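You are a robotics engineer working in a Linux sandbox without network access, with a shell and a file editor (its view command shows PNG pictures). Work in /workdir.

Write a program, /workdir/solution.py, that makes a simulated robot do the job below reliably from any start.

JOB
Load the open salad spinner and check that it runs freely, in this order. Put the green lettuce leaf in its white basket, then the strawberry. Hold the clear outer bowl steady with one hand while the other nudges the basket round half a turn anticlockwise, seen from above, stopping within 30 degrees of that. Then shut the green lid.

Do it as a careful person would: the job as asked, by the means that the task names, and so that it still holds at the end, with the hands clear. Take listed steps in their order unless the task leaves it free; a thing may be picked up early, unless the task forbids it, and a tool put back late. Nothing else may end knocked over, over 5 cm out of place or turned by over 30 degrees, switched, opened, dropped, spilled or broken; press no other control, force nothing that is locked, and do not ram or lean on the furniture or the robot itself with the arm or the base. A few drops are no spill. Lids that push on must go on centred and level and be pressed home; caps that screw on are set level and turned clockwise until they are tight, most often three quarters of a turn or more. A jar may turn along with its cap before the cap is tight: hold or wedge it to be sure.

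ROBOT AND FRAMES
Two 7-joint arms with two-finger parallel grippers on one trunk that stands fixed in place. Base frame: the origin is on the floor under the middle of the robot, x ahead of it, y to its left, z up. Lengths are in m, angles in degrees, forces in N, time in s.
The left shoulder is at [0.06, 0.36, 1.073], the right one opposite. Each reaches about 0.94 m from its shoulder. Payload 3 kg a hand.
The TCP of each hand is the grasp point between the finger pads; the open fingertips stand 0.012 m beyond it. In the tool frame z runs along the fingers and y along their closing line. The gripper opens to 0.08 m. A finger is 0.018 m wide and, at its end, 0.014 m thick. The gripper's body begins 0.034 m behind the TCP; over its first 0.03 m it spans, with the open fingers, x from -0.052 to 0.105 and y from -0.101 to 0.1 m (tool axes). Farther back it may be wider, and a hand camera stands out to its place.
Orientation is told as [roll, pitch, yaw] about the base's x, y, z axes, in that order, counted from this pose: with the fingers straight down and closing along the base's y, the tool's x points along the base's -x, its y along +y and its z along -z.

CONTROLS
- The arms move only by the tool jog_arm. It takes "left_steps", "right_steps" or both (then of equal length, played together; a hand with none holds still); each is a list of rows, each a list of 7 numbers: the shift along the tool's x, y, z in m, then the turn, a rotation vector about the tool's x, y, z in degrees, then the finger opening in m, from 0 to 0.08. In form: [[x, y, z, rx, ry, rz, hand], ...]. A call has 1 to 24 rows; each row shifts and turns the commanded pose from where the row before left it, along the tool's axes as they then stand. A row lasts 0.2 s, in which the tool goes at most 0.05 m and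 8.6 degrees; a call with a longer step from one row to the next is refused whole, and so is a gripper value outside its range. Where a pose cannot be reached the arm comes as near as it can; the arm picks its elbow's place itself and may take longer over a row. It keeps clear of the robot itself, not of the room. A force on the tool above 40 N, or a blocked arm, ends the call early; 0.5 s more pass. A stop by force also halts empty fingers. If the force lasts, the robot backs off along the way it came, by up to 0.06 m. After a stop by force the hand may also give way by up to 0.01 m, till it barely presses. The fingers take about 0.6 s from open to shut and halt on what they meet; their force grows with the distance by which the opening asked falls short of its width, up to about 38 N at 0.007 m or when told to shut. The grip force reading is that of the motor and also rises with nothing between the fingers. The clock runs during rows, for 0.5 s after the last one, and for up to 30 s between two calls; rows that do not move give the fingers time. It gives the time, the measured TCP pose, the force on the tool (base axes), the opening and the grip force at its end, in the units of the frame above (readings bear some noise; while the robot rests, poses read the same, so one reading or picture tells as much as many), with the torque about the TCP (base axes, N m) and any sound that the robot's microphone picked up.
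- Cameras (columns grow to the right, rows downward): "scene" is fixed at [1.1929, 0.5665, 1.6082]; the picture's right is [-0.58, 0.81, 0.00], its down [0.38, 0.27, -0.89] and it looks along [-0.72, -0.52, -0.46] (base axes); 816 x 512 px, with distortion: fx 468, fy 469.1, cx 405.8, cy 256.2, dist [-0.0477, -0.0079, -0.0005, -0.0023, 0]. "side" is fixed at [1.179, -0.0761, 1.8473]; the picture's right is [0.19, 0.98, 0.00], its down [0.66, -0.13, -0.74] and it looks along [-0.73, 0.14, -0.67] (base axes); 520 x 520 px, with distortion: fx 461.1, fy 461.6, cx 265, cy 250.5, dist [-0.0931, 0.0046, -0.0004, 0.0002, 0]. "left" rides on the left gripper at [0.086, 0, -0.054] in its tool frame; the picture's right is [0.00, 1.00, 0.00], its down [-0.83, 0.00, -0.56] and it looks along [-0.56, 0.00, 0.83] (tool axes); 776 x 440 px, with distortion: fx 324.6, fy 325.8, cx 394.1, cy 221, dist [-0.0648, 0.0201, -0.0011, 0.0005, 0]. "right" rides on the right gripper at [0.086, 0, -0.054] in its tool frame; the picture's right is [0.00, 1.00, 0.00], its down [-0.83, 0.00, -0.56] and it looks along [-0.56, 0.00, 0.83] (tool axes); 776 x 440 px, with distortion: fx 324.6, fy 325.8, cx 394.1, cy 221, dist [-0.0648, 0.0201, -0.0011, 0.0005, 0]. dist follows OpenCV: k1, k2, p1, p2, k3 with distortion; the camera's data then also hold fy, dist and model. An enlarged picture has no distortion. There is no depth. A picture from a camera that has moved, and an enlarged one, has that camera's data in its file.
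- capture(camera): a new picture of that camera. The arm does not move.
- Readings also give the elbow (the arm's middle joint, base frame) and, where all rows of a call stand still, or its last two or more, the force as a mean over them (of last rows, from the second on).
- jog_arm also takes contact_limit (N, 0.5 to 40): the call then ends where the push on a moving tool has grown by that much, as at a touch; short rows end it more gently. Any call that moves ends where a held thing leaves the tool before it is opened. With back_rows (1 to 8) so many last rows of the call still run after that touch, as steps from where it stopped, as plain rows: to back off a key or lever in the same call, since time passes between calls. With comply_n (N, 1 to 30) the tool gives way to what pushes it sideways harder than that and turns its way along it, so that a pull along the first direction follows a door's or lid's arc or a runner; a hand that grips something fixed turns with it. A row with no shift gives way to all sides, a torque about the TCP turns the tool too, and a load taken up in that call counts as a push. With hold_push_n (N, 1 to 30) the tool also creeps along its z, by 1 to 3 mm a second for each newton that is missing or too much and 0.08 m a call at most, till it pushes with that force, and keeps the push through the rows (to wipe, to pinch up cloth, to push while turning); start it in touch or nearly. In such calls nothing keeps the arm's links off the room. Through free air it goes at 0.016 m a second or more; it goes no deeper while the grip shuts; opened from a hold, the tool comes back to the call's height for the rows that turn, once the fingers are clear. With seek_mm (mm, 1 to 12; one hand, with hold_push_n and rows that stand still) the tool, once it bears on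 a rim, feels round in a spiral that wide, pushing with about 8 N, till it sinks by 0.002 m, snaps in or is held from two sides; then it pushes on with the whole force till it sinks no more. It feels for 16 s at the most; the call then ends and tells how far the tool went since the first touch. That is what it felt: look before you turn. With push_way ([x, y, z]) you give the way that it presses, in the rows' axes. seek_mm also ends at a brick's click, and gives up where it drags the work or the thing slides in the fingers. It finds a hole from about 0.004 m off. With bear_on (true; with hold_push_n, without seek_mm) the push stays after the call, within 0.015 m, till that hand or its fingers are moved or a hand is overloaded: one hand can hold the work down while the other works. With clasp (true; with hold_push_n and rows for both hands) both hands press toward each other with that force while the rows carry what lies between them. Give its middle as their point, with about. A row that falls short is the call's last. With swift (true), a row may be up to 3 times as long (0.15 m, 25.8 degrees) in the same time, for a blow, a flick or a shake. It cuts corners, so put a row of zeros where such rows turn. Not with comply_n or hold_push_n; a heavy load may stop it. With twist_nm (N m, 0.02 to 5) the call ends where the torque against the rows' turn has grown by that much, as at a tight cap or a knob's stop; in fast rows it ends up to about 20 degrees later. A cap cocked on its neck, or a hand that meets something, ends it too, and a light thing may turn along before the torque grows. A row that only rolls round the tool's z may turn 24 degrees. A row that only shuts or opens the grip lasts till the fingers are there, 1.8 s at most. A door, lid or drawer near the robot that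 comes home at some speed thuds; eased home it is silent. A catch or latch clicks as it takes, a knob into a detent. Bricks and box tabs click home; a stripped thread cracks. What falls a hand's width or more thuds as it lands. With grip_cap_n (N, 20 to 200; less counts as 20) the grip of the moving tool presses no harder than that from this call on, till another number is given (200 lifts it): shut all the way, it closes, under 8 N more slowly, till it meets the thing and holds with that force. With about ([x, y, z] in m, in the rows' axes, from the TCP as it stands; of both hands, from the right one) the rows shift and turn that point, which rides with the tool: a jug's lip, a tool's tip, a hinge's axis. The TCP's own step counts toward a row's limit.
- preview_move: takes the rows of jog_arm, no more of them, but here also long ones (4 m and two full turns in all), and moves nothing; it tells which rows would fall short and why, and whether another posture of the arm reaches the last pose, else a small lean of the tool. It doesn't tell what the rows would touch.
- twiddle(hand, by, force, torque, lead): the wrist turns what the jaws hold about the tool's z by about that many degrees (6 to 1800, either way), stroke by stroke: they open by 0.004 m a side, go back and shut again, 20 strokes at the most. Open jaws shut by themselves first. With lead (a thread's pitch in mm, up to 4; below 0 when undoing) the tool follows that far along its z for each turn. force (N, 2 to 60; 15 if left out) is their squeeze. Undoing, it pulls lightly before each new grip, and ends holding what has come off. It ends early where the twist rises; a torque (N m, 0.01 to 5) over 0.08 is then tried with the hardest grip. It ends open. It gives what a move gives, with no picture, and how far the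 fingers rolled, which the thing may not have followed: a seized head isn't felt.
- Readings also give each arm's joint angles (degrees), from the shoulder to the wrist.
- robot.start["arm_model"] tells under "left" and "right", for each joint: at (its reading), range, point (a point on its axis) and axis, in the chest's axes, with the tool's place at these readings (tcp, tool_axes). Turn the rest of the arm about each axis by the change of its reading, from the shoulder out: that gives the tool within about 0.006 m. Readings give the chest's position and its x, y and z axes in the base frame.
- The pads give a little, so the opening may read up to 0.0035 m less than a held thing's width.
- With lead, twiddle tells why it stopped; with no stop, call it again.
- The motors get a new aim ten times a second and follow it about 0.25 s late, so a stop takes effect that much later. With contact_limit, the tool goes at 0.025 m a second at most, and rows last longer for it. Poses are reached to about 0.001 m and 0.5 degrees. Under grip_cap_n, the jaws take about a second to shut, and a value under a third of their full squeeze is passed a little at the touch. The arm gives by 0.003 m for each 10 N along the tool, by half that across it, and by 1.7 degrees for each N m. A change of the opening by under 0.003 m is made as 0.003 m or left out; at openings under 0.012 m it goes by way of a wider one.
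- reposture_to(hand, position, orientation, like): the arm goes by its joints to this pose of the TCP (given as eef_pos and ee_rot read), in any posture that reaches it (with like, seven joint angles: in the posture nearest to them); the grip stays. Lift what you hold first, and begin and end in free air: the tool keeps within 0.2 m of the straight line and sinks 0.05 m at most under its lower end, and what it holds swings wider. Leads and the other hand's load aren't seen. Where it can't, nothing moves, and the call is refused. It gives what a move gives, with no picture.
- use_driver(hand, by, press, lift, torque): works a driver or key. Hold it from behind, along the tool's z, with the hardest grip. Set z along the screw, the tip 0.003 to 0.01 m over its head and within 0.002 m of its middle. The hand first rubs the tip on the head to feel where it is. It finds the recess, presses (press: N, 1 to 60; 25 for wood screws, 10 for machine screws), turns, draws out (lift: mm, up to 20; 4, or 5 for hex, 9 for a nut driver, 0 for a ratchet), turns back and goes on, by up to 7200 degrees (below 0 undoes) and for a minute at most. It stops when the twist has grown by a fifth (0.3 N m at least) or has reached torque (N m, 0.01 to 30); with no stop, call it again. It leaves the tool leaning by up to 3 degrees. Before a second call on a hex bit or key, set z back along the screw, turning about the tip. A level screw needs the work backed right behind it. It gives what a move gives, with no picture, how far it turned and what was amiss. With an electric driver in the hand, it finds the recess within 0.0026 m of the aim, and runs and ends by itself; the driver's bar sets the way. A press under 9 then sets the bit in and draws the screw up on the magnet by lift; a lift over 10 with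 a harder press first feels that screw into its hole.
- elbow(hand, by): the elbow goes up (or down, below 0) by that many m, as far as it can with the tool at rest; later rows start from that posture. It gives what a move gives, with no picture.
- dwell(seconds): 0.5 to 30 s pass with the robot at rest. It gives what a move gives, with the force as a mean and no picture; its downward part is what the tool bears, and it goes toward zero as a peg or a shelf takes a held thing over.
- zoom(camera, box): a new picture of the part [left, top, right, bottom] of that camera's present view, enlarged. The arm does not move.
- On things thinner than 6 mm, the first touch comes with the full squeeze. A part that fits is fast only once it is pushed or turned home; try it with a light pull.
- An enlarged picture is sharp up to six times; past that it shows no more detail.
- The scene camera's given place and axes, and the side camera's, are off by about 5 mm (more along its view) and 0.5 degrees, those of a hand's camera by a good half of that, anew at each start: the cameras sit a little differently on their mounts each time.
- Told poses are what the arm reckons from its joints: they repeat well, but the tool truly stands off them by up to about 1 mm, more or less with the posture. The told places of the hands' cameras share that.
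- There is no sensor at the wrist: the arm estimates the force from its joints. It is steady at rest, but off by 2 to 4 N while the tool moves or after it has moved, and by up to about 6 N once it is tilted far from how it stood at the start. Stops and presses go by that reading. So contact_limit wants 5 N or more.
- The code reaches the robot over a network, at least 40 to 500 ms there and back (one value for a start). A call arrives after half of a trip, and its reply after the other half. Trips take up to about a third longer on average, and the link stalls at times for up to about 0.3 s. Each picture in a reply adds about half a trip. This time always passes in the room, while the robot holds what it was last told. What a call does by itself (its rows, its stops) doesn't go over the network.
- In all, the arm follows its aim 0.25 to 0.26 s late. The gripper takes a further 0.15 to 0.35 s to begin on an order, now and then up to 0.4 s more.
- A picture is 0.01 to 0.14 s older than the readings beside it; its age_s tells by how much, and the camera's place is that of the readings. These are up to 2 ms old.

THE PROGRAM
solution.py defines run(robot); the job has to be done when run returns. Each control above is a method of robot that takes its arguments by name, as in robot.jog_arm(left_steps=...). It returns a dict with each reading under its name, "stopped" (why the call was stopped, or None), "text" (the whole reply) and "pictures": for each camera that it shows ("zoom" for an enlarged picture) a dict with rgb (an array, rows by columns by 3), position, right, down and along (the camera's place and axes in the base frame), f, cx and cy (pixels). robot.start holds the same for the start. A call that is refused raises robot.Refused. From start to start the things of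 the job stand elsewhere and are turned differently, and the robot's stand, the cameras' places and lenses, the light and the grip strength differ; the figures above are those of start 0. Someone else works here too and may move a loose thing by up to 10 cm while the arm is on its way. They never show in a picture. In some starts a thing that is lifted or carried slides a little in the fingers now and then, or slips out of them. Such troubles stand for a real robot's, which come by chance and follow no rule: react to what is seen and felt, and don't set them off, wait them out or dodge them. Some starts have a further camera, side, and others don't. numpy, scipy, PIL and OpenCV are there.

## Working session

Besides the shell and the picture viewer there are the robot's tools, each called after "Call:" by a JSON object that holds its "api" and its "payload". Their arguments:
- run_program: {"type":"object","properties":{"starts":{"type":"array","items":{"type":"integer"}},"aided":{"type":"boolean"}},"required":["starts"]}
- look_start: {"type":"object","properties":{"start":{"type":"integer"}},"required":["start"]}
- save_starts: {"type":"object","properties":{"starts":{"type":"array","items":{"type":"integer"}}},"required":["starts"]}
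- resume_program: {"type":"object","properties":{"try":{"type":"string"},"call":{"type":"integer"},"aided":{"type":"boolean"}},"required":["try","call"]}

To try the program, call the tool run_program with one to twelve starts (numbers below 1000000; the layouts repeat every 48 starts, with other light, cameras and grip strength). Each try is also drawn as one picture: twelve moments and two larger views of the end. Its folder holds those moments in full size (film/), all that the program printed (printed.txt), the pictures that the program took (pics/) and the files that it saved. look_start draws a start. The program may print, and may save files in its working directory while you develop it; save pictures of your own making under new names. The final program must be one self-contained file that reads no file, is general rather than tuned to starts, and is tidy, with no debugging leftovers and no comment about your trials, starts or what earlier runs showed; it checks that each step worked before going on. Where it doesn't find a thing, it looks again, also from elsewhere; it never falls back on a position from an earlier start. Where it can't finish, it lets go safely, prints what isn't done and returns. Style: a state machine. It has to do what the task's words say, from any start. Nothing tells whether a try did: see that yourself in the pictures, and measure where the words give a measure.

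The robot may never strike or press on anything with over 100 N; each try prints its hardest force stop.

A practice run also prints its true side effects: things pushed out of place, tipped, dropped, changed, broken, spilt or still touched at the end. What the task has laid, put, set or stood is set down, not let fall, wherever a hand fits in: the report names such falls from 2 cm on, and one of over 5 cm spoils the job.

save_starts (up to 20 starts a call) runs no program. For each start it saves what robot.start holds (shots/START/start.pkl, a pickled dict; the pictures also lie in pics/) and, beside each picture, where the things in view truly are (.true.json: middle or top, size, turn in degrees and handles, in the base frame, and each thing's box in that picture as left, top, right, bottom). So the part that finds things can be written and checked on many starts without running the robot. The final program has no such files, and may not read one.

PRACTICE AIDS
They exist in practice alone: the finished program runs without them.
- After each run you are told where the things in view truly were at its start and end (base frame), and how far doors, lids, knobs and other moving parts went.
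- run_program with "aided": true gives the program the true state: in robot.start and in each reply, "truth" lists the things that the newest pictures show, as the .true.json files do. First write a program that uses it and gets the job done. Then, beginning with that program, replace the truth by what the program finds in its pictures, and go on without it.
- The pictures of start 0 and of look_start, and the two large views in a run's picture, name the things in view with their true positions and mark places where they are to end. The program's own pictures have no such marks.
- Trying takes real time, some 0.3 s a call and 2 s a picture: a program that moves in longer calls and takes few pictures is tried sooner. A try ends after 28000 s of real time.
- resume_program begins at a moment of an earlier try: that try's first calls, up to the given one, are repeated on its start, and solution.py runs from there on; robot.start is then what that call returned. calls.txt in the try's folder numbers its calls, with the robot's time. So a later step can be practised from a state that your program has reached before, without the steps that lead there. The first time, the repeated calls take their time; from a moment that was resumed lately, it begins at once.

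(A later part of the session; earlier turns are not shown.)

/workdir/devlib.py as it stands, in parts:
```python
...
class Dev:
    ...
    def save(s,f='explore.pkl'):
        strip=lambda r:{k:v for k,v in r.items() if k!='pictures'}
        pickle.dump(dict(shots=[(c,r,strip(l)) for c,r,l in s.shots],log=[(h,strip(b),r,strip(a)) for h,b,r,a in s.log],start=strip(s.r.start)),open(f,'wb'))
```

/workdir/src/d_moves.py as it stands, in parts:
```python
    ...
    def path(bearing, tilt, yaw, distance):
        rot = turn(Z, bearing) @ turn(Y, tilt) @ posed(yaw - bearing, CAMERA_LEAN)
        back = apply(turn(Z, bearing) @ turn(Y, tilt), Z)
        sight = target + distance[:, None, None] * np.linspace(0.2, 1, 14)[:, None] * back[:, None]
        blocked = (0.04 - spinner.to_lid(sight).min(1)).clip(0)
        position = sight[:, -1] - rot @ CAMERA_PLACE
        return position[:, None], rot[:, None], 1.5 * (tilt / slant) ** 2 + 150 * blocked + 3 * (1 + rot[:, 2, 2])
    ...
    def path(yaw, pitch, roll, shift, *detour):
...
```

Call:
{"api": "run_program", "payload": {"starts": [36,37,38,39,40,41,42,43,44,45,46,47], "aided": false}}

```text
start 36: the program ran to its end; ended at 362 s after 164 calls; force stops 0; side effects: none; picture: runs/052_start36/film.png
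truly, at the start (base frame, m): lettuce leaf middle [0.703, -0.416, 0.904], turned -108.0 degrees; salad spinner basket top [0.674, -0.021, 0.916], turned 76.0 degrees; strawberry middle [0.78, 0.341, 0.914], turned -179.0 degrees; salad spinner middle [0.667, -0.019, 0.964], turned 76.0 degrees; salad spinner basket middle [0.674, -0.021, 0.947], turned to -0.0 degrees (shut 0.0, open 360.0); salad spinner lid middle [0.506, 0.021, 1.158], turned to 105.0 degrees (shut 0.0, open 105.0); salad spinner crank middle [0.471, 0.029, 1.103], turned to 0.0 degrees (shut 0.0, open 360.0)
truly, at the end (base frame, m): lettuce leaf middle [0.71, -0.044, 0.92], turned 121.0 degrees; strawberry middle [0.674, 0.016, 0.93], turned -17.0 degrees; salad spinner middle [0.668, -0.018, 0.964], turned 78.0 degrees; salad spinner basket middle [0.676, -0.019, 0.947], turned to 179.6 degrees (shut 0.0, open 360.0); salad spinner lid middle [0.678, -0.02, 1.029], turned to -0.0 degrees (shut 0.0, open 105.0); food dehydrator heat dial middle [0.16, 0.866, 1.137], turned to 0.0 degrees (shut 0.0, open 180.0)
truly, parts that move: salad spinner basket turns from 0 (shut) to 360 (open) degrees: -0 at the start, -0.1 to -0 on the way, -0.1 at the end; salad spinner lid turns from 0 (shut) to 105 (open) degrees: 105 at the start, -0 to 105 on the way, -0 at the end; salad spinner crank turns from 0 (shut) to 360 (open) degrees: 0 at the start, 0 to 0.1 on the way, 0.1 at the end; food dehydrator heat dial turns from 0 (shut) to 180 (open) degrees: 0 at the start, 0 to 0 on the way, 0 at the end; salad spinner basket turns from 0 (shut) to 360 (open) degrees: -0 at the start, -0 to 179.6 on the way, 179.6 at the end; cutlery top drawer slides from 0 (shut) to 380 (open) mm: 0 at the start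, 0 to 0 on the way, 0 at the end; salad spinner basket turns from 0 (shut) to 360 (open) degrees: -0.1 at the start, -0.1 to 180.1 on the way, 180 at the end; salad spinner basket turns from 0 (shut) to 360 (open) degrees: 179.7 at the start, 179.7 to 179.7 on the way, 179.7 at the end
The job is done.

start 37: the program ran to its end; ended at 288 s after 147 calls; force stops 0; side effects: none; picture: runs/052_start37/film.png
truly, at the start (base frame, m): lettuce leaf middle [0.597, -0.357, 0.904], turned 132.0 degrees; salad spinner basket top [0.694, -0.115, 0.916], turned 179.0 degrees; strawberry middle [0.833, 0.347, 0.914], turned -141.0 degrees; salad spinner middle [0.694, -0.122, 0.964], turned 179.0 degrees; salad spinner basket middle [0.694, -0.115, 0.947], turned to -0.0 degrees (shut 0.0, open 360.0); salad spinner lid middle [0.69, -0.288, 1.158], turned to 105.0 degrees (shut 0.0, open 105.0); salad spinner crank middle [0.69, -0.323, 1.103], turned to -0.0 degrees (shut 0.0, open 360.0)
truly, at the end (base frame, m): lettuce leaf middle [0.667, -0.14, 0.92], turned -119.0 degrees; salad spinner basket top [0.693, -0.114, 0.916], turned -1.0 degrees; salad spinner middle [0.693, -0.121, 0.964], turned 180.0 degrees; salad spinner basket middle [0.693, -0.114, 0.947], turned to 179.1 degrees (shut 0.0, open 360.0); salad spinner lid middle [0.693, -0.112, 1.029], turned to -0.0 degrees (shut 0.0, open 105.0)
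truly, parts that move: salad spinner basket turns from 0 (shut) to 360 (open) degrees: -0 at the start, -0.2 to -0 on the way, -0 at the end; salad spinner lid turns from 0 (shut) to 105 (open) degrees: 105 at the start, -0 to 105 on the way, -0 at the end; salad spinner crank turns from 0 (shut) to 360 (open) degrees: -0 at the start, -0 to 0.2 on the way, 0.2 at the end; cutlery top drawer slides from 0 (shut) to 380 (open) mm: 0 at the start, 0 to 0 on the way, 0 at the end; soda maker vent button slides from 0 (shut) to 3 (open) mm: -0 at the start, -0 to -0 on the way, -0 at the end; soda maker ram slides from -2 (shut) to 51 (open) mm: 0 at the start, 0 to 0 on the way, 0 at the end; salad spinner basket turns from 0 (shut) to 360 (open) degrees: -0 at the start, -0.1 to 179 on the way, 178.7 at the end; salad spinner basket turns from 0 (shut) to 360 (open) degrees: 178.8 at the start, 178.8 to 178.8 on the way, 178.8 at the end
The job is done.

start 38: the program ran to its end; ended at 274 s after 148 calls; force stops 0; side effects: none; picture: runs/052_start38/film.png
truly, at the start (base frame, m): lettuce leaf middle [0.574, -0.571, 0.904], turned 29.0 degrees; salad spinner basket top [0.626, -0.094, 0.916], turned -122.0 degrees; strawberry middle [0.791, 0.283, 0.914], turned 121.0 degrees; salad spinner middle [0.632, -0.098, 0.964], turned -122.0 degrees; salad spinner basket middle [0.626, -0.094, 0.947], turned to -0.0 degrees (shut 0.0, open 360.0); salad spinner lid middle [0.772, -0.187, 1.158], turned to 105.0 degrees (shut 0.0, open 105.0)
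truly, at the end (base frame, m): lettuce leaf middle [0.589, -0.106, 0.92], turned -153.0 degrees; salad spinner basket top [0.624, -0.095, 0.916], turned 57.0 degrees; strawberry middle [0.627, -0.06, 0.93], turned -77.0 degrees; salad spinner middle [0.631, -0.099, 0.964], turned -122.0 degrees; salad spinner basket middle [0.624, -0.095, 0.947], turned to 179.2 degrees (shut 0.0, open 360.0); salad spinner lid middle [0.623, -0.094, 1.029], turned to -0.0 degrees (shut 0.0, open 105.0); food dehydrator heat dial middle [0.16, 0.866, 1.137], turned to 0.0 degrees (shut 0.0, open 180.0)
truly, parts that move: salad spinner basket turns from 0 (shut) to 360 (open) degrees: -0 at the start, -0 to -0 on the way, 0 at the end; salad spinner lid turns from 0 (shut) to 105 (open) degrees: 105 at the start, -0 to 105 on the way, -0 at the end; salad spinner crank turns from 0 (shut) to 360 (open) degrees: -0 at the start, -0 to 0.4 on the way, 0.4 at the end; basin cupboard right door turns from 0 (shut) to 102 (open) degrees: 0 at the start, 0 to 0 on the way, 0 at the end; cutlery top drawer slides from 0 (shut) to 380 (open) mm: 0 at the start, 0 to 0 on the way, 0 at the end; cutlery second drawer slides from 0 (shut) to 380 (open) mm: 0 at the start, 0 to 0 on the way, 0 at the end; soda maker vent button slides from 0 (shut) to 3 (open) mm: -0 at the start, -0 to -0 on the way, -0 at the end; salad spinner basket turns from 0 (shut) to 360 (open) degrees: -0 at the start, -0 to -0 on the way, -0 at the end
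The job is done.

start 39: the program ran to its end; ended at 452 s after 222 calls; force stops 0; side effects: none; picture: runs/052_start39/film.png
truly, at the start (base frame, m): lettuce leaf middle [0.789, -0.348, 0.904], turned -27.0 degrees; salad spinner basket top [0.727, 0.013, 0.916], turned 117.0 degrees; strawberry middle [0.804, 0.339, 0.914], turned -51.0 degrees; salad spinner middle [0.72, 0.01, 0.964], turned 117.0 degrees; salad spinner basket middle [0.727, 0.013, 0.947], turned to -0.0 degrees (shut 0.0, open 360.0); salad spinner lid middle [0.572, -0.064, 1.158], turned to 105.0 degrees (shut 0.0, open 105.0); salad spinner crank middle [0.54, -0.08, 1.103], turned to -0.0 degrees (shut 0.0, open 360.0)
truly, at the end (base frame, m): lettuce leaf middle [0.7, 0.021, 0.92], turned 173.0 degrees; strawberry middle [0.759, 0.047, 0.93], turned 92.0 degrees; salad spinner middle [0.723, 0.008, 0.964], turned 115.0 degrees; salad spinner basket middle [0.729, 0.011, 0.947], turned to 178.9 degrees (shut 0.0, open 360.0); salad spinner lid middle [0.731, 0.012, 1.029], turned to -0.0 degrees (shut 0.0, open 105.0)
truly, parts that move: salad spinner basket turns from 0 (shut) to 360 (open) degrees: -0 at the start, -0 to -0 on the way, -0 at the end; salad spinner lid turns from 0 (shut) to 105 (open) degrees: 105 at the start, -0 to 105 on the way, -0 at the end; salad spinner crank turns from 0 (shut) to 360 (open) degrees: -0 at the start, -0.2 to -0 on the way, -0.2 at the end; cutlery top drawer slides from 0 (shut) to 380 (open) mm: 0 at the start, 0 to 0 on the way, 0 at the end; salad spinner basket turns from 0 (shut) to 360 (open) degrees: -0.1 at the start, -0.1 to -0.1 on the way, -0.1 at the end; salad spinner basket turns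 from 0 (shut) to 360 (open) degrees: -0.1 at the start, -0.1 to -0.1 on the way, -0.1 at the end; salad spinner basket turns from 0 (shut) to 360 (open) degrees: -0 at the start, -0 to -0 on the way, -0 at the end; salad spinner basket turns from 0 (shut) to 360 (open) degrees: -0 at the start, -0.2 to 179.5 on the way, 179.2 at the end
The job is done.

start 40: the program ran to its end; ended at 391 s after 212 calls; force stops 0; side effects: none; picture: runs/052_start40/film.png
truly, at the start (base frame, m): lettuce leaf middle [0.722, -0.305, 0.904], turned -170.0 degrees; salad spinner basket top [0.658, 0.098, 0.916], turned 176.0 degrees; strawberry middle [0.602, 0.386, 0.914], turned 0.0 degrees; salad spinner middle [0.658, 0.091, 0.964], turned 176.0 degrees; salad spinner basket middle [0.658, 0.098, 0.947], turned to -0.0 degrees (shut 0.0, open 360.0); salad spinner lid middle [0.647, -0.074, 1.158], turned to 105.0 degrees (shut 0.0, open 105.0)
truly, at the end (base frame, m): lettuce leaf middle [0.622, 0.089, 0.92], turned 124.0 degrees; strawberry middle [0.674, 0.071, 0.93], turned 131.0 degrees; salad spinner middle [0.656, 0.094, 0.964], turned 177.0 degrees; salad spinner basket middle [0.656, 0.102, 0.947], turned to 183.5 degrees (shut 0.0, open 360.0); salad spinner lid middle [0.656, 0.104, 1.029], turned to -0.0 degrees (shut 0.0, open 105.0)
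truly, parts that move: salad spinner basket turns from 0 (shut) to 360 (open) degrees: -0 at the start, -0 to -0 on the way, 0 at the end; salad spinner lid turns from 0 (shut) to 105 (open) degrees: 105 at the start, -0 to 105 on the way, -0 at the end; salad spinner crank turns from 0 (shut) to 360 (open) degrees: -0 at the start, -0 to 0.2 on the way, 0.1 at the end; cutlery top drawer slides from 0 (shut) to 380 (open) mm: 0 at the start, 0 to 0 on the way, 0 at the end; salad spinner basket turns from 0 (shut) to 360 (open) degrees: -0.1 at the start, -0.1 to -0.1 on the way, -0.1 at the end; salad spinner basket turns from 0 (shut) to 360 (open) degrees: -0.1 at the start, -0.5 to 183.1 on the way, 183.1 at the end; salad spinner basket turns from 0 (shut) to 360 (open) degrees: 183.4 at the start, 183.4 to 183.4 on the way, 183.4 at the end; salad spinner basket turns from 0 (shut) to 360 (open) degrees: 183.5 at the start, 183.5 to 183.5 on the way, 183.5 at the end
place: the lettuce leaf has slipped out
pick: the strawberry has been moved
pick: things keep moving
The job is done.

start 41: the program ran to its end; ended at 346 s after 159 calls; force stops 0; side effects: none; picture: runs/052_start41/film.png
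truly, at the start (base frame, m): lettuce leaf middle [0.565, -0.396, 0.904], turned -67.0 degrees; salad spinner basket top [0.64, -0.144, 0.916], turned -119.0 degrees; strawberry middle [0.764, 0.362, 0.914], turned 22.0 degrees; salad spinner middle [0.647, -0.147, 0.964], turned -119.0 degrees; salad spinner basket middle [0.64, -0.144, 0.947], turned to 0.0 degrees (shut 0.0, open 360.0); salad spinner lid middle [0.792, -0.227, 1.158], turned to 105.0 degrees (shut 0.0, open 105.0)
truly, at the end (base frame, m): lettuce leaf middle [0.644, -0.098, 0.92], turned 101.0 degrees; salad spinner middle [0.642, -0.147, 0.964], turned -119.0 degrees; salad spinner basket middle [0.635, -0.144, 0.947], turned to 179.0 degrees (shut 0.0, open 360.0); salad spinner lid middle [0.634, -0.143, 1.029], turned to -0.0 degrees (shut 0.0, open 105.0); food dehydrator heat dial middle [0.16, 0.866, 1.137], turned to 0.0 degrees (shut 0.0, open 180.0)
truly, parts that move: salad spinner basket turns from 0 (shut) to 360 (open) degrees: 0 at the start, 0 to 0 on the way, 0 at the end; salad spinner lid turns from 0 (shut) to 105 (open) degrees: 105 at the start, -0 to 105 on the way, -0 at the end; cutlery top drawer slides from 0 (shut) to 380 (open) mm: 0 at the start, 0 to 0 on the way, 0 at the end; cutlery second drawer slides from 0 (shut) to 380 (open) mm: 0 at the start, 0 to 0 on the way, 0 at the end; salad spinner basket turns from 0 (shut) to 360 (open) degrees: 0.2 at the start, 0.2 to 0.2 on the way, 0.2 at the end; salad spinner basket turns from 0 (shut) to 360 (open) degrees: 0.2 at the start, 0.2 to 0.2 on the way, 0.2 at the end; salad spinner basket turns from 0 (shut) to 360 (open) degrees: 0.2 at the start, 0.2 to 0.2 on the way, 0.2 at the end; salad spinner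 basket turns from 0 (shut) to 360 (open) degrees: 0.2 at the start, -0 to 178.7 on the way, 178.7 at the end
pick: the strawberry has been moved
The job is done.

start 42: the program ran to its end; ended at 293 s after 148 calls; force stops 0; side effects: none; picture: runs/052_start42/film.png
truly, at the start (base frame, m): lettuce leaf middle [0.594, -0.376, 0.904], turned -99.0 degrees; salad spinner basket top [0.603, 0.02, 0.916], turned -90.0 degrees; strawberry middle [0.758, 0.296, 0.914], turned 123.0 degrees; salad spinner middle [0.611, 0.02, 0.964], turned -90.0 degrees; salad spinner basket middle [0.603, 0.02, 0.947], turned to -0.0 degrees (shut 0.0, open 360.0); salad spinner lid middle [0.776, 0.02, 1.158], turned to 105.0 degrees (shut 0.0, open 105.0)
truly, at the end (base frame, m): lettuce leaf middle [0.597, 0.062, 0.92], turned 116.0 degrees; salad spinner basket top [0.6, 0.017, 0.916], turned 93.0 degrees; salad spinner middle [0.608, 0.017, 0.964], turned -90.0 degrees; salad spinner basket middle [0.6, 0.017, 0.947], turned to 182.8 degrees (shut 0.0, open 360.0); salad spinner lid middle [0.598, 0.017, 1.029], turned to -0.0 degrees (shut 0.0, open 105.0)
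truly, parts that move: salad spinner basket turns from 0 (shut) to 360 (open) degrees: -0 at the start, -0 to -0 on the way, 0 at the end; salad spinner lid turns from 0 (shut) to 105 (open) degrees: 105 at the start, -0 to 105 on the way, -0 at the end; salad spinner crank turns from 0 (shut) to 360 (open) degrees: -0 at the start, -0 to 0.3 on the way, 0.2 at the end; cutlery top drawer slides from 0 (shut) to 380 (open) mm: 0 at the start, 0 to 0 on the way, 0 at the end; cutlery second drawer slides from 0 (shut) to 380 (open) mm: 0 at the start, 0 to 0 on the way, 0 at the end; salad spinner basket turns from 0 (shut) to 360 (open) degrees: -0 at the start, -0 to -0 on the way, -0 at the end; salad spinner basket turns from 0 (shut) to 360 (open) degrees: -0 at the start, -0.3 to 182.6 on the way, 182.6 at the end; soda maker locking bolt slides from 0 (shut) to 22 (open) mm: 0 at the start, 0 to 0 on the way, 0 at the end
The job is done.

start 43: the program ran to its end; ended at 298 s after 168 calls; force stops 0; side effects: none; picture: runs/052_start43/film.png
truly, at the start (base frame, m): lettuce leaf middle [0.782, -0.343, 0.904], turned 15.0 degrees; salad spinner basket top [0.655, 0.086, 0.916], turned -135.0 degrees; strawberry middle [0.811, 0.306, 0.914], turned 47.0 degrees; salad spinner middle [0.66, 0.081, 0.964], turned -135.0 degrees; salad spinner basket middle [0.655, 0.086, 0.947], turned to -0.0 degrees (shut 0.0, open 360.0); salad spinner lid middle [0.778, -0.036, 1.158], turned to 105.0 degrees (shut 0.0, open 105.0)
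truly, at the end (base frame, m): salad spinner basket top [0.65, 0.084, 0.916], turned 44.0 degrees; strawberry middle [0.672, 0.1, 0.93], turned -153.0 degrees; salad spinner middle [0.656, 0.079, 0.964], turned -133.0 degrees; salad spinner basket middle [0.65, 0.084, 0.947], turned to 176.5 degrees (shut 0.0, open 360.0); salad spinner lid middle [0.649, 0.086, 1.029], turned to -0.0 degrees (shut 0.0, open 105.0)
truly, parts that move: salad spinner basket turns from 0 (shut) to 360 (open) degrees: -0 at the start, -0 to -0 on the way, -0 at the end; salad spinner lid turns from 0 (shut) to 105 (open) degrees: 105 at the start, -0 to 105 on the way, -0 at the end; salad spinner crank turns from 0 (shut) to 360 (open) degrees: -0 at the start, -0 to 0.3 on the way, 0.1 at the end; cutlery top drawer slides from 0 (shut) to 380 (open) mm: 0 at the start, 0 to 0 on the way, 0 at the end; cutlery second drawer slides from 0 (shut) to 380 (open) mm: 0 at the start, 0 to 0 on the way, 0 at the end; salad spinner basket turns from 0 (shut) to 360 (open) degrees: -0.3 at the start, -0.3 to -0.3 on the way, -0.3 at the end; salad spinner basket turns from 0 (shut) to 360 (open) degrees: -0.3 at the start, -0.3 to 176.3 on the way, 176.3 at the end; salad spinner basket turns from 0 (shut) to 360 (open) degrees: -0.4 at the start, -0.5 to 176.8 on the way, 176.7 at the end
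The job is done.

start 44: the program ran to its end; ended at 389 s after 181 calls; force stops 0; side effects: none; picture: runs/052_start44/film.png
truly, at the start (base frame, m): lettuce leaf middle [0.646, -0.408, 0.904], turned -49.0 degrees; salad spinner basket top [0.609, -0.063, 0.916], turned 108.0 degrees; strawberry middle [0.655, 0.379, 0.914], turned 13.0 degrees; salad spinner middle [0.602, -0.065, 0.964], turned 108.0 degrees; salad spinner basket middle [0.609, -0.063, 0.947], turned to -0.0 degrees (shut 0.0, open 360.0); salad spinner lid middle [0.444, -0.115, 1.158], turned to 105.0 degrees (shut 0.0, open 105.0); salad spinner crank middle [0.41, -0.126, 1.103], turned to -0.0 degrees (shut 0.0, open 360.0)
truly, at the end (base frame, m): salad spinner basket top [0.614, -0.064, 0.916], turned -73.0 degrees; strawberry middle [0.656, -0.107, 0.929], turned 35.0 degrees; salad spinner middle [0.607, -0.066, 0.964], turned 106.0 degrees; salad spinner basket middle [0.614, -0.064, 0.947], turned to 180.9 degrees (shut 0.0, open 360.0); salad spinner lid middle [0.616, -0.064, 1.029], turned to -0.0 degrees (shut 0.0, open 105.0); food dehydrator heat dial middle [0.11, 0.866, 1.137], turned to 0.0 degrees (shut 0.0, open 180.0)
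truly, parts that move: salad spinner basket turns from 0 (shut) to 360 (open) degrees: -0 at the start, -0.1 to -0 on the way, -0.1 at the end; salad spinner lid turns from 0 (shut) to 105 (open) degrees: 105 at the start, -0 to 105 on the way, -0 at the end; salad spinner crank turns from 0 (shut) to 360 (open) degrees: -0 at the start, -0.6 to -0 on the way, -0.6 at the end; food dehydrator heat dial turns from 0 (shut) to 180 (open) degrees: 0 at the start, 0 to 0 on the way, 0 at the end; cutlery top drawer slides from 0 (shut) to 380 (open) mm: 0 at the start, 0 to 0 on the way, 0 at the end; cutlery second drawer slides from 0 (shut) to 380 (open) mm: 0 at the start, 0 to 0 on the way, 0 at the end; salad spinner basket turns from 0 (shut) to 360 (open) degrees: 0.1 at the start, 0.1 to 0.1 on the way, 0.1 at the end; salad spinner basket turns from 0 (shut) to 360 (open) degrees: 0.1 at the start, -0.2 to 180.4 on the way, 180.3 at the end
The job is done.

start 45: the program ran to its end; ended at 339 s after 178 calls; force stops 0; side effects: none; picture: runs/052_start45/film.png
truly, at the start (base frame, m): lettuce leaf middle [0.679, -0.324, 0.904], turned -146.0 degrees; salad spinner basket top [0.726, 0.043, 0.916], turned 17.0 degrees; strawberry middle [0.723, 0.29, 0.914], turned 27.0 degrees; salad spinner middle [0.724, 0.05, 0.964], turned 17.0 degrees; salad spinner basket middle [0.726, 0.043, 0.947], turned to -0.0 degrees (shut 0.0, open 360.0); salad spinner lid middle [0.677, 0.209, 1.158], turned to 105.0 degrees (shut 0.0, open 105.0); salad spinner crank middle [0.666, 0.243, 1.103], turned to 0.0 degrees (shut 0.0, open 360.0)
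truly, at the end (base frame, m): salad spinner basket top [0.727, 0.042, 0.916], turned -161.0 degrees; strawberry middle [0.747, 0.022, 0.93], turned -74.0 degrees; salad spinner middle [0.725, 0.049, 0.964], turned 17.0 degrees; salad spinner basket middle [0.727, 0.042, 0.947], turned to 182.6 degrees (shut 0.0, open 360.0); salad spinner lid middle [0.727, 0.04, 1.029], turned to -0.0 degrees (shut 0.0, open 105.0); food dehydrator heat dial middle [0.21, 0.866, 1.137], turned to 0.0 degrees (shut 0.0, open 180.0)
truly, parts that move: salad spinner basket turns from 0 (shut) to 360 (open) degrees: -0 at the start, -0.2 to -0 on the way, -0.2 at the end; salad spinner lid turns from 0 (shut) to 105 (open) degrees: 105 at the start, -0 to 105 on the way, -0 at the end; salad spinner crank turns from 0 (shut) to 360 (open) degrees: 0 at the start, -0.1 to 0 on the way, -0.1 at the end; food dehydrator heat dial turns from 0 (shut) to 180 (open) degrees: 0 at the start, 0 to 0 on the way, 0 at the end; cutlery top drawer slides from 0 (shut) to 380 (open) mm: 0 at the start, 0 to 0 on the way, 0 at the end; cutlery second drawer slides from 0 (shut) to 380 (open) mm: 0 at the start, 0 to 0 on the way, 0 at the end; soda maker locking bolt slides from 0 (shut) to 22 (open) mm: 0 at the start, 0 to 0 on the way, 0 at the end; soda maker ram slides from -2 (shut) to 51 (open) mm: 0 at the start, 0 to 0 on the way, 0 at the end
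The job is done.

start 46: the program ran to its end; ended at 356 s after 196 calls; force stops 0; side effects: none; picture: runs/052_start46/film.png
truly, at the start (base frame, m): lettuce leaf middle [0.77, -0.347, 0.904], turned 134.0 degrees; salad spinner basket top [0.78, 0.001, 0.916], turned 3.0 degrees; strawberry middle [0.872, 0.334, 0.914], turned -123.0 degrees; salad spinner middle [0.78, 0.009, 0.964], turned 3.0 degrees; salad spinner basket middle [0.78, 0.001, 0.947], turned to 0.0 degrees (shut 0.0, open 360.0); salad spinner lid middle [0.771, 0.174, 1.158], turned to 105.0 degrees (shut 0.0, open 105.0); salad spinner crank middle [0.769, 0.21, 1.103], turned to -0.0 degrees (shut 0.0, open 360.0)
truly, at the end (base frame, m): lettuce leaf middle [0.801, -0.032, 0.92], turned -155.0 degrees; strawberry middle [0.78, 0.022, 0.93], turned 79.0 degrees; salad spinner middle [0.779, 0.006, 0.964], turned 3.0 degrees; salad spinner basket middle [0.779, -0.002, 0.947], turned to 179.1 degrees (shut 0.0, open 360.0); salad spinner lid middle [0.779, -0.004, 1.029], turned to -0.0 degrees (shut 0.0, open 105.0); food dehydrator heat dial middle [0.31, 0.866, 1.137], turned to 0.0 degrees (shut 0.0, open 180.0)
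truly, parts that move: salad spinner basket turns from 0 (shut) to 360 (open) degrees: 0 at the start, 0 to 0 on the way, -0 at the end; salad spinner lid turns from 0 (shut) to 105 (open) degrees: 105 at the start, -0 to 105 on the way, -0 at the end; salad spinner crank turns from 0 (shut) to 360 (open) degrees: -0 at the start, -0 to 0.2 on the way, 0 at the end; food dehydrator door turns from 0 (shut) to 110 (open) degrees: 0 at the start, 0 to 0 on the way, 0 at the end; cutlery top drawer slides from 0 (shut) to 380 (open) mm: 0 at the start, 0 to 0 on the way, 0 at the end; cutlery second drawer slides from 0 (shut) to 380 (open) mm: 0 at the start, 0 to 0 on the way, 0 at the end; salad spinner basket turns from 0 (shut) to 360 (open) degrees: 0 at the start, -0.1 to 179.1 on the way, 178.9 at the end; salad spinner basket turns from 0 (shut) to 360 (open) degrees: 178.9 at the start, 178.9 to 179.2 on the way, 179.2 at the end
The job is done.

start 47: the program ran to its end; ended at 319 s after 162 calls; force stops 0; side effects: none; picture: runs/052_start47/film.png
truly, at the start (base frame, m): lettuce leaf middle [0.696, -0.393, 0.904], turned 7.0 degrees; salad spinner basket top [0.651, 0.02, 0.916], turned -90.0 degrees; strawberry middle [0.727, 0.185, 0.914], turned 170.0 degrees; salad spinner middle [0.659, 0.02, 0.964], turned -90.0 degrees; salad spinner basket middle [0.651, 0.02, 0.947], turned to -0.0 degrees (shut 0.0, open 360.0); salad spinner lid middle [0.824, 0.02, 1.158], turned to 105.0 degrees (shut 0.0, open 105.0)
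truly, at the end (base frame, m): salad spinner middle [0.656, 0.017, 0.964], turned -90.0 degrees; salad spinner basket middle [0.649, 0.017, 0.947], turned to 178.1 degrees (shut 0.0, open 360.0); salad spinner lid middle [0.647, 0.017, 1.029], turned to -0.0 degrees (shut 0.0, open 105.0); food dehydrator heat dial middle [0.21, 0.916, 1.137], turned to 0.0 degrees (shut 0.0, open 180.0)
truly, parts that move: salad spinner basket turns from 0 (shut) to 360 (open) degrees: -0 at the start, -0.2 to -0 on the way, -0.2 at the end; salad spinner lid turns from 0 (shut) to 105 (open) degrees: 105 at the start, -0 to 105 on the way, -0 at the end; salad spinner crank turns from 0 (shut) to 360 (open) degrees: -0 at the start, -0 to 0.4 on the way, 0.4 at the end; cutlery top drawer slides from 0 (shut) to 380 (open) mm: 0 at the start, 0 to 0 on the way, 0 at the end; salad spinner basket turns from 0 (shut) to 360 (open) degrees: -0.1 at the start, -0.1 to -0.1 on the way, -0.1 at the end; salad spinner basket turns from 0 (shut) to 360 (open) degrees: -0.2 at the start, -0.2 to -0.2 on the way, -0.2 at the end; salad spinner basket turns from 0 (shut) to 360 (open) degrees: -0.2 at the start, -0.2 to 178.4 on the way, 178.4 at the end; soda maker locking bolt slides from 0 (shut) to 22 (open) mm: 0 at the start, 0 to 0 on the way, 0 at the end
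The job is done.
```

```bash
cd /workdir; cmp solution.py tmp/final_052.py && echo same; ls runs | tail -30; ls runs/052_start37 runs/052_start37/pics | head -80
```

```text
same
047_start99
048_start24
048_start25
048_start26
048_start27
048_start28
048_start29
048_start30
048_start31
048_start32
048_start33
048_start34
048_start35
050_start30
051_start28
051_start30
051_start76
051_start78
052_start36
052_start37
052_start38
052_start39
052_start40
052_start41
052_start42
052_start43
052_start44
052_start45
052_start46
052_start47
runs/052_start37:
calls.txt
film
film.png
pics
printed.txt
solution.py

runs/052_start37/pics:
000_left.json
000_left.png
000_right.json
000_right.png
000_scene.json
000_scene.png
000_side.json
000_side.png
009_right.json
009_right.png
012_right.json
012_right.png
041_right.json
041_right.png
048_right.json
048_right.png
058_left.json
058_left.png
061_left.json
061_left.png
063_left.json
063_left.png
097_left.json
097_left.png
104_left.json
104_left.png
110_left.json
110_left.png
152_left.json
152_left.png
160_right.json
160_right.png
171_scene.json
171_scene.png
172_side.json
172_side.png
173_left.json
173_left.png
174_right.json
174_right.png
176_right.json
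176_right.png
```

```bash
cd /workdir; for k in 37 41 42 43 44 45 47; do echo == $k; cat runs/052_start$k/printed.txt; ls runs/052_start$k/pics/*.png | xargs -n1 basename | tr '\n' ' '; echo; done; sed -n 1,200p runs/052_start37/calls.txt | cut -c1-120 | sed -n 95,180p
```

```text
== 37
The job is done.
000_left.png 000_right.png 000_scene.png 000_side.png 009_right.png 012_right.png 041_right.png 048_right.png 058_left.png 061_left.png 063_left.png 097_left.png 104_left.png 110_left.png 152_left.png 160_right.png 171_scene.png 172_side.png 173_left.png 174_right.png 176_right.png 
== 41
pick: the strawberry has been moved
The job is done.
000_left.png 000_right.png 000_scene.png 000_side.png 008_right.png 011_right.png 042_right.png 049_right.png 057_left.png 060_left.png 062_left.png 066_scene.png 067_side.png 068_left.png 069_right.png 073_left.png 075_left.png 078_left.png 115_left.png 121_left.png 130_right.png 171_right.png 175_right.png 186_scene.png 187_side.png 188_left.png 189_right.png 192_right.png 
== 42
The job is done.
000_left.png 000_right.png 000_scene.png 000_side.png 008_right.png 011_right.png 042_right.png 049_right.png 058_left.png 061_left.png 100_left.png 106_left.png 115_right.png 154_right.png 160_right.png 171_scene.png 172_side.png 173_left.png 174_right.png 178_right.png 
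== 43
The job is done.
000_left.png 000_right.png 000_scene.png 000_side.png 008_right.png 010_right.png 055_right.png 062_right.png 071_left.png 075_left.png 077_left.png 118_left.png 124_left.png 129_left.png 170_left.png 180_right.png 191_scene.png 192_side.png 193_left.png 194_right.png 198_right.png 
== 44
The job is done.
000_left.png 000_right.png 000_scene.png 000_side.png 008_right.png 011_right.png 069_right.png 076_right.png 088_left.png 091_left.png 094_left.png 135_left.png 141_left.png 149_right.png 189_right.png 197_left.png 208_scene.png 209_side.png 210_left.png 211_right.png 214_left.png 
== 45
The job is done.
000_left.png 000_right.png 000_scene.png 000_side.png 008_right.png 010_right.png 045_right.png 052_right.png 066_left.png 071_left.png 074_left.png 115_left.png 121_left.png 131_right.png 178_right.png 190_left.png 192_left.png 203_scene.png 204_side.png 205_left.png 206_right.png 209_left.png 
== 47
The job is done.
000_left.png 000_right.png 000_scene.png 000_side.png 008_right.png 011_right.png 057_right.png 058_right.png 065_right.png 074_left.png 077_left.png 117_left.png 123_left.png 131_right.png 170_right.png 176_right.png 186_scene.png 187_side.png 188_left.png 189_right.png 193_right.png 
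95 174.0 s jog_arm
96 176.8 s jog_arm
97 177.6 s jog_arm
98 180.4 s jog_arm
99 183.2 s jog_arm
100 184.2 s jog_arm
101 187.0 s jog_arm
102 189.8 s jog_arm
103 190.8 s jog_arm
104 193.5 s jog_arm
105 196.3 s jog_arm
106 197.3 s jog_arm
107 200.1 s jog_arm
108 202.8 s jog_arm
109 203.8 s jog_arm
110 206.6 s jog_arm
111 209.4 s jog_arm
112 210.4 s jog_arm
113 213.2 s jog_arm
114 215.9 s jog_arm
115 216.9 s jog_arm
116 219.7 s jog_arm
117 221.3 s reposture_to
118 223.4 s reposture_to
119 224.9 s reposture_to
120 226.5 s jog_arm
121 228.3 s jog_arm
122 231.3 s reposture_to
123 231.4 s capture
124 242.5 s reposture_to
125 244.9 s reposture_to
126 247.2 s reposture_to
127 249.8 s jog_arm
128 251.9 s reposture_to
129 254.0 s reposture_to
130 254.1 s capture
131 257.4 s jog_arm
132 259.7 s jog_arm
133 261.4 s jog_arm
134 266.9 s jog_arm
135 270.9 s jog_arm
136 275.7 s jog_arm
137 277.1 s jog_arm
138 278.5 s jog_arm
139 278.6 s capture
140 278.7 s capture
141 278.9 s capture
142 279.0 s capture
143 281.9 s reposture_to
144 282.0 s capture
145 284.6 s reposture_to
146 286.5 s reposture_to
147 288.3 s reposture_to
```

```bash
cd /workdir; cat > tmp/sheet52.py <<'E'
import glob, os, sys
from PIL import Image, ImageDraw
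ks=[int(a) for a in sys.argv[2:]]
W,H=388,220
sheet=Image.new('RGB',(W*5,H*len(ks)))
for r,k in enumerate(ks):
    fs=sorted(glob.glob(f'runs/052_start{k}/pics/*.png'))
    i=max(j for j,f in enumerate(fs) if f.endswith('_scene.png'))
    before=[f for f in fs[:i]][-4:]
    for c,f in enumerate(before+[fs[-1]]):
        im=Image.open(f).convert('RGB').resize((W,H))
        d=ImageDraw.Draw(im); d.rectangle([0,0,130,12],fill='black'); d.text((2,0),f'{k} {os.path.basename(f)}',fill='yellow')
        sheet.paste(im,(c*W,r*H))
sheet.save(sys.argv[1])
E
python tmp/sheet52.py tmp/s52a.png 37 41 42 43; python tmp/sheet52.py tmp/s52b.png 44 45 47 40
```

```text
(no output)
```

View /workdir/tmp/s52a.png

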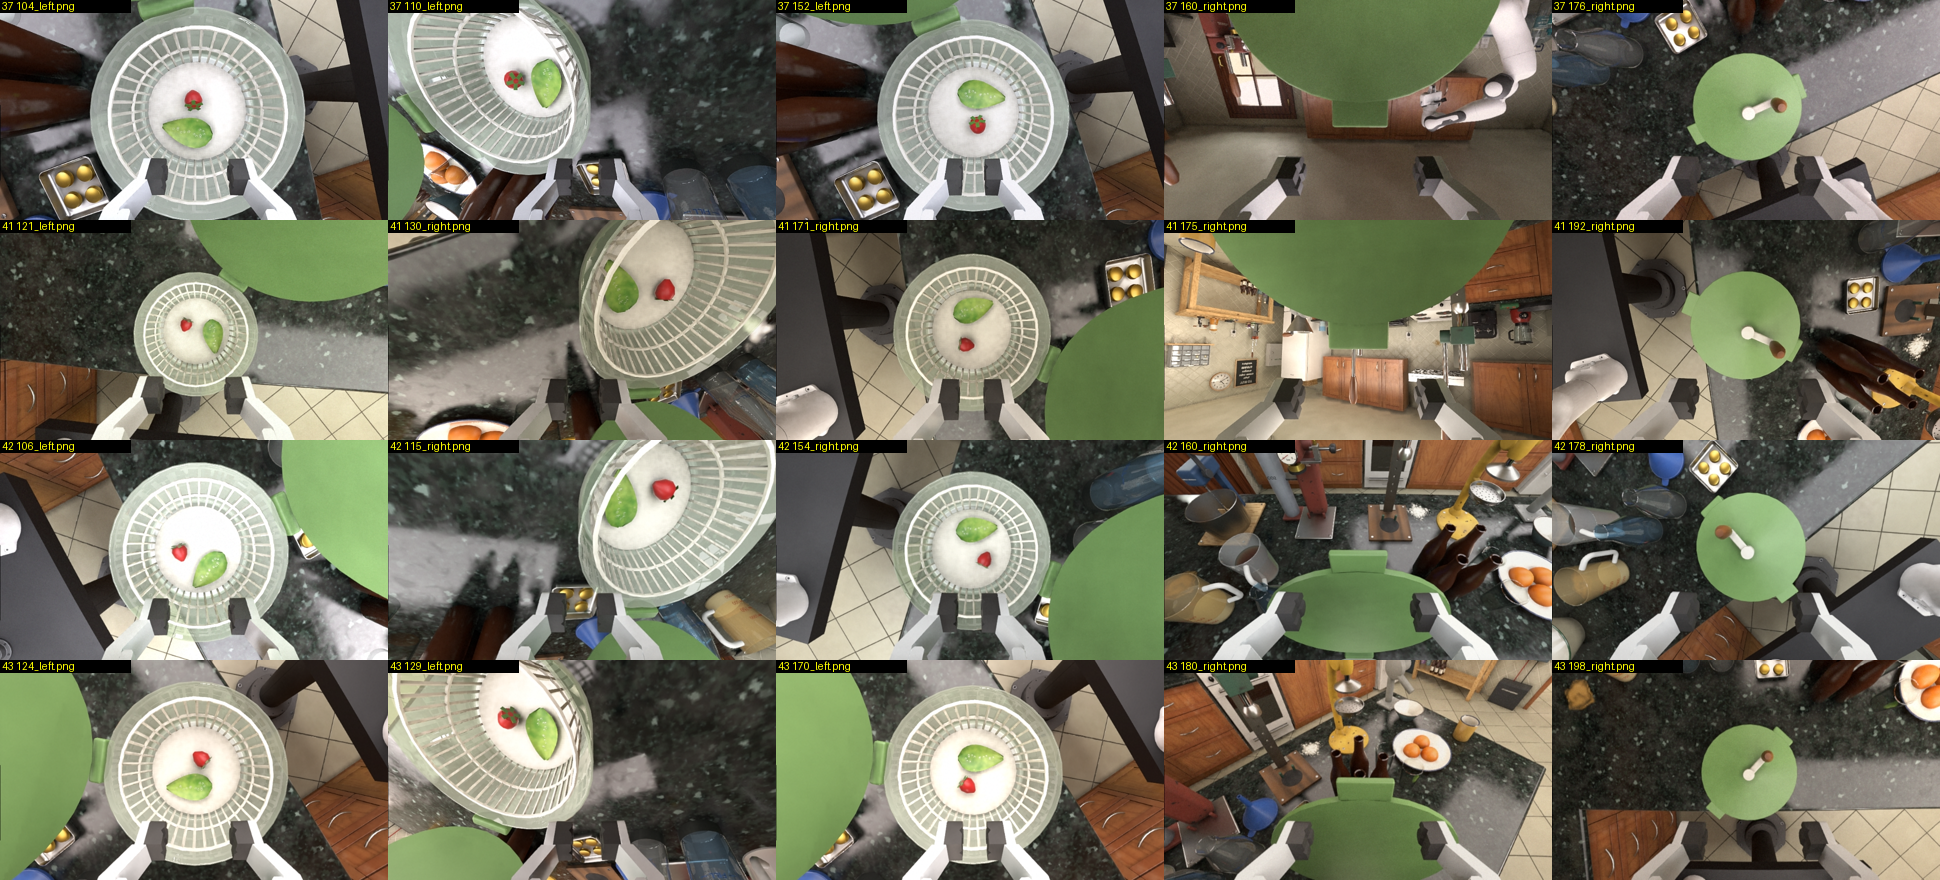

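View /workdir/tmp/s52b.png

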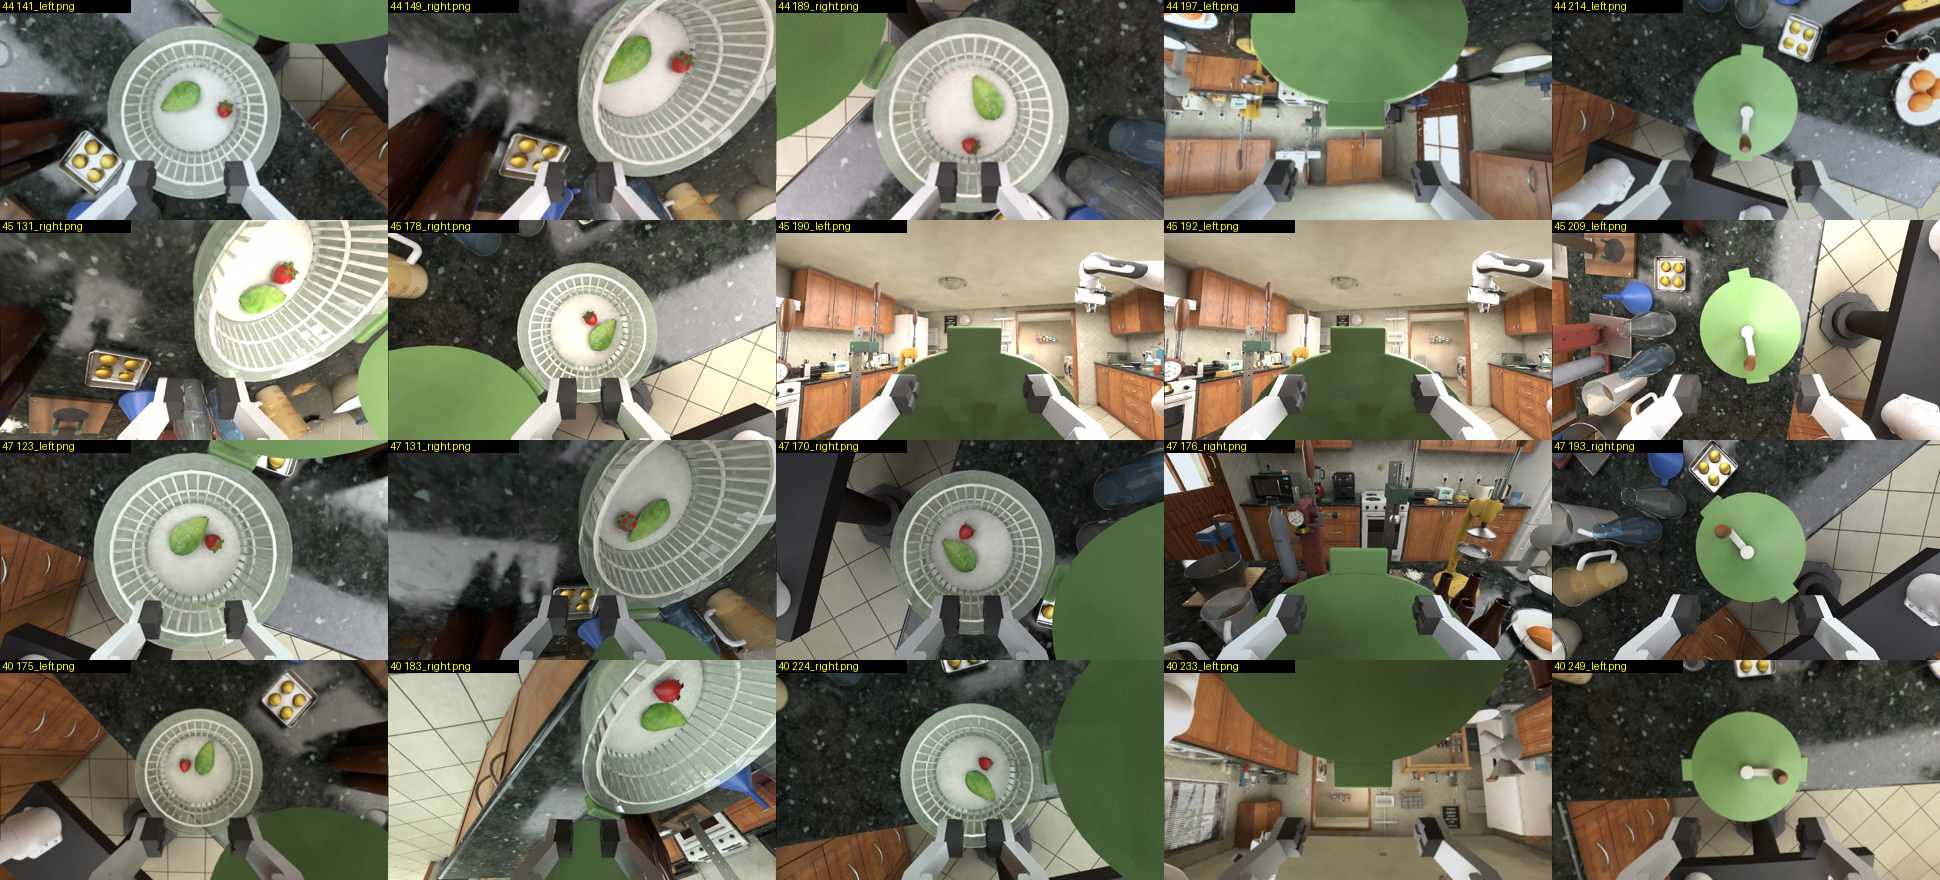

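```bash
cd /workdir; cmp solution.py tmp/final_052.py && echo same; ls runs | sed 's/.*_start//' | sort -n | uniq | tr '\n' ' '
```

```text
same
0 1 2 3 4 5 6 7 8 9 10 11 12 13 14 15 16 17 18 19 20 21 22 23 24 25 26 27 28 29 30 31 32 33 34 35 36 37 38 39 40 41 42 43 44 45 46 47 49 50 53 54 55 65 66 69 76 78 96 99 100 104 109 113 114 117 
```

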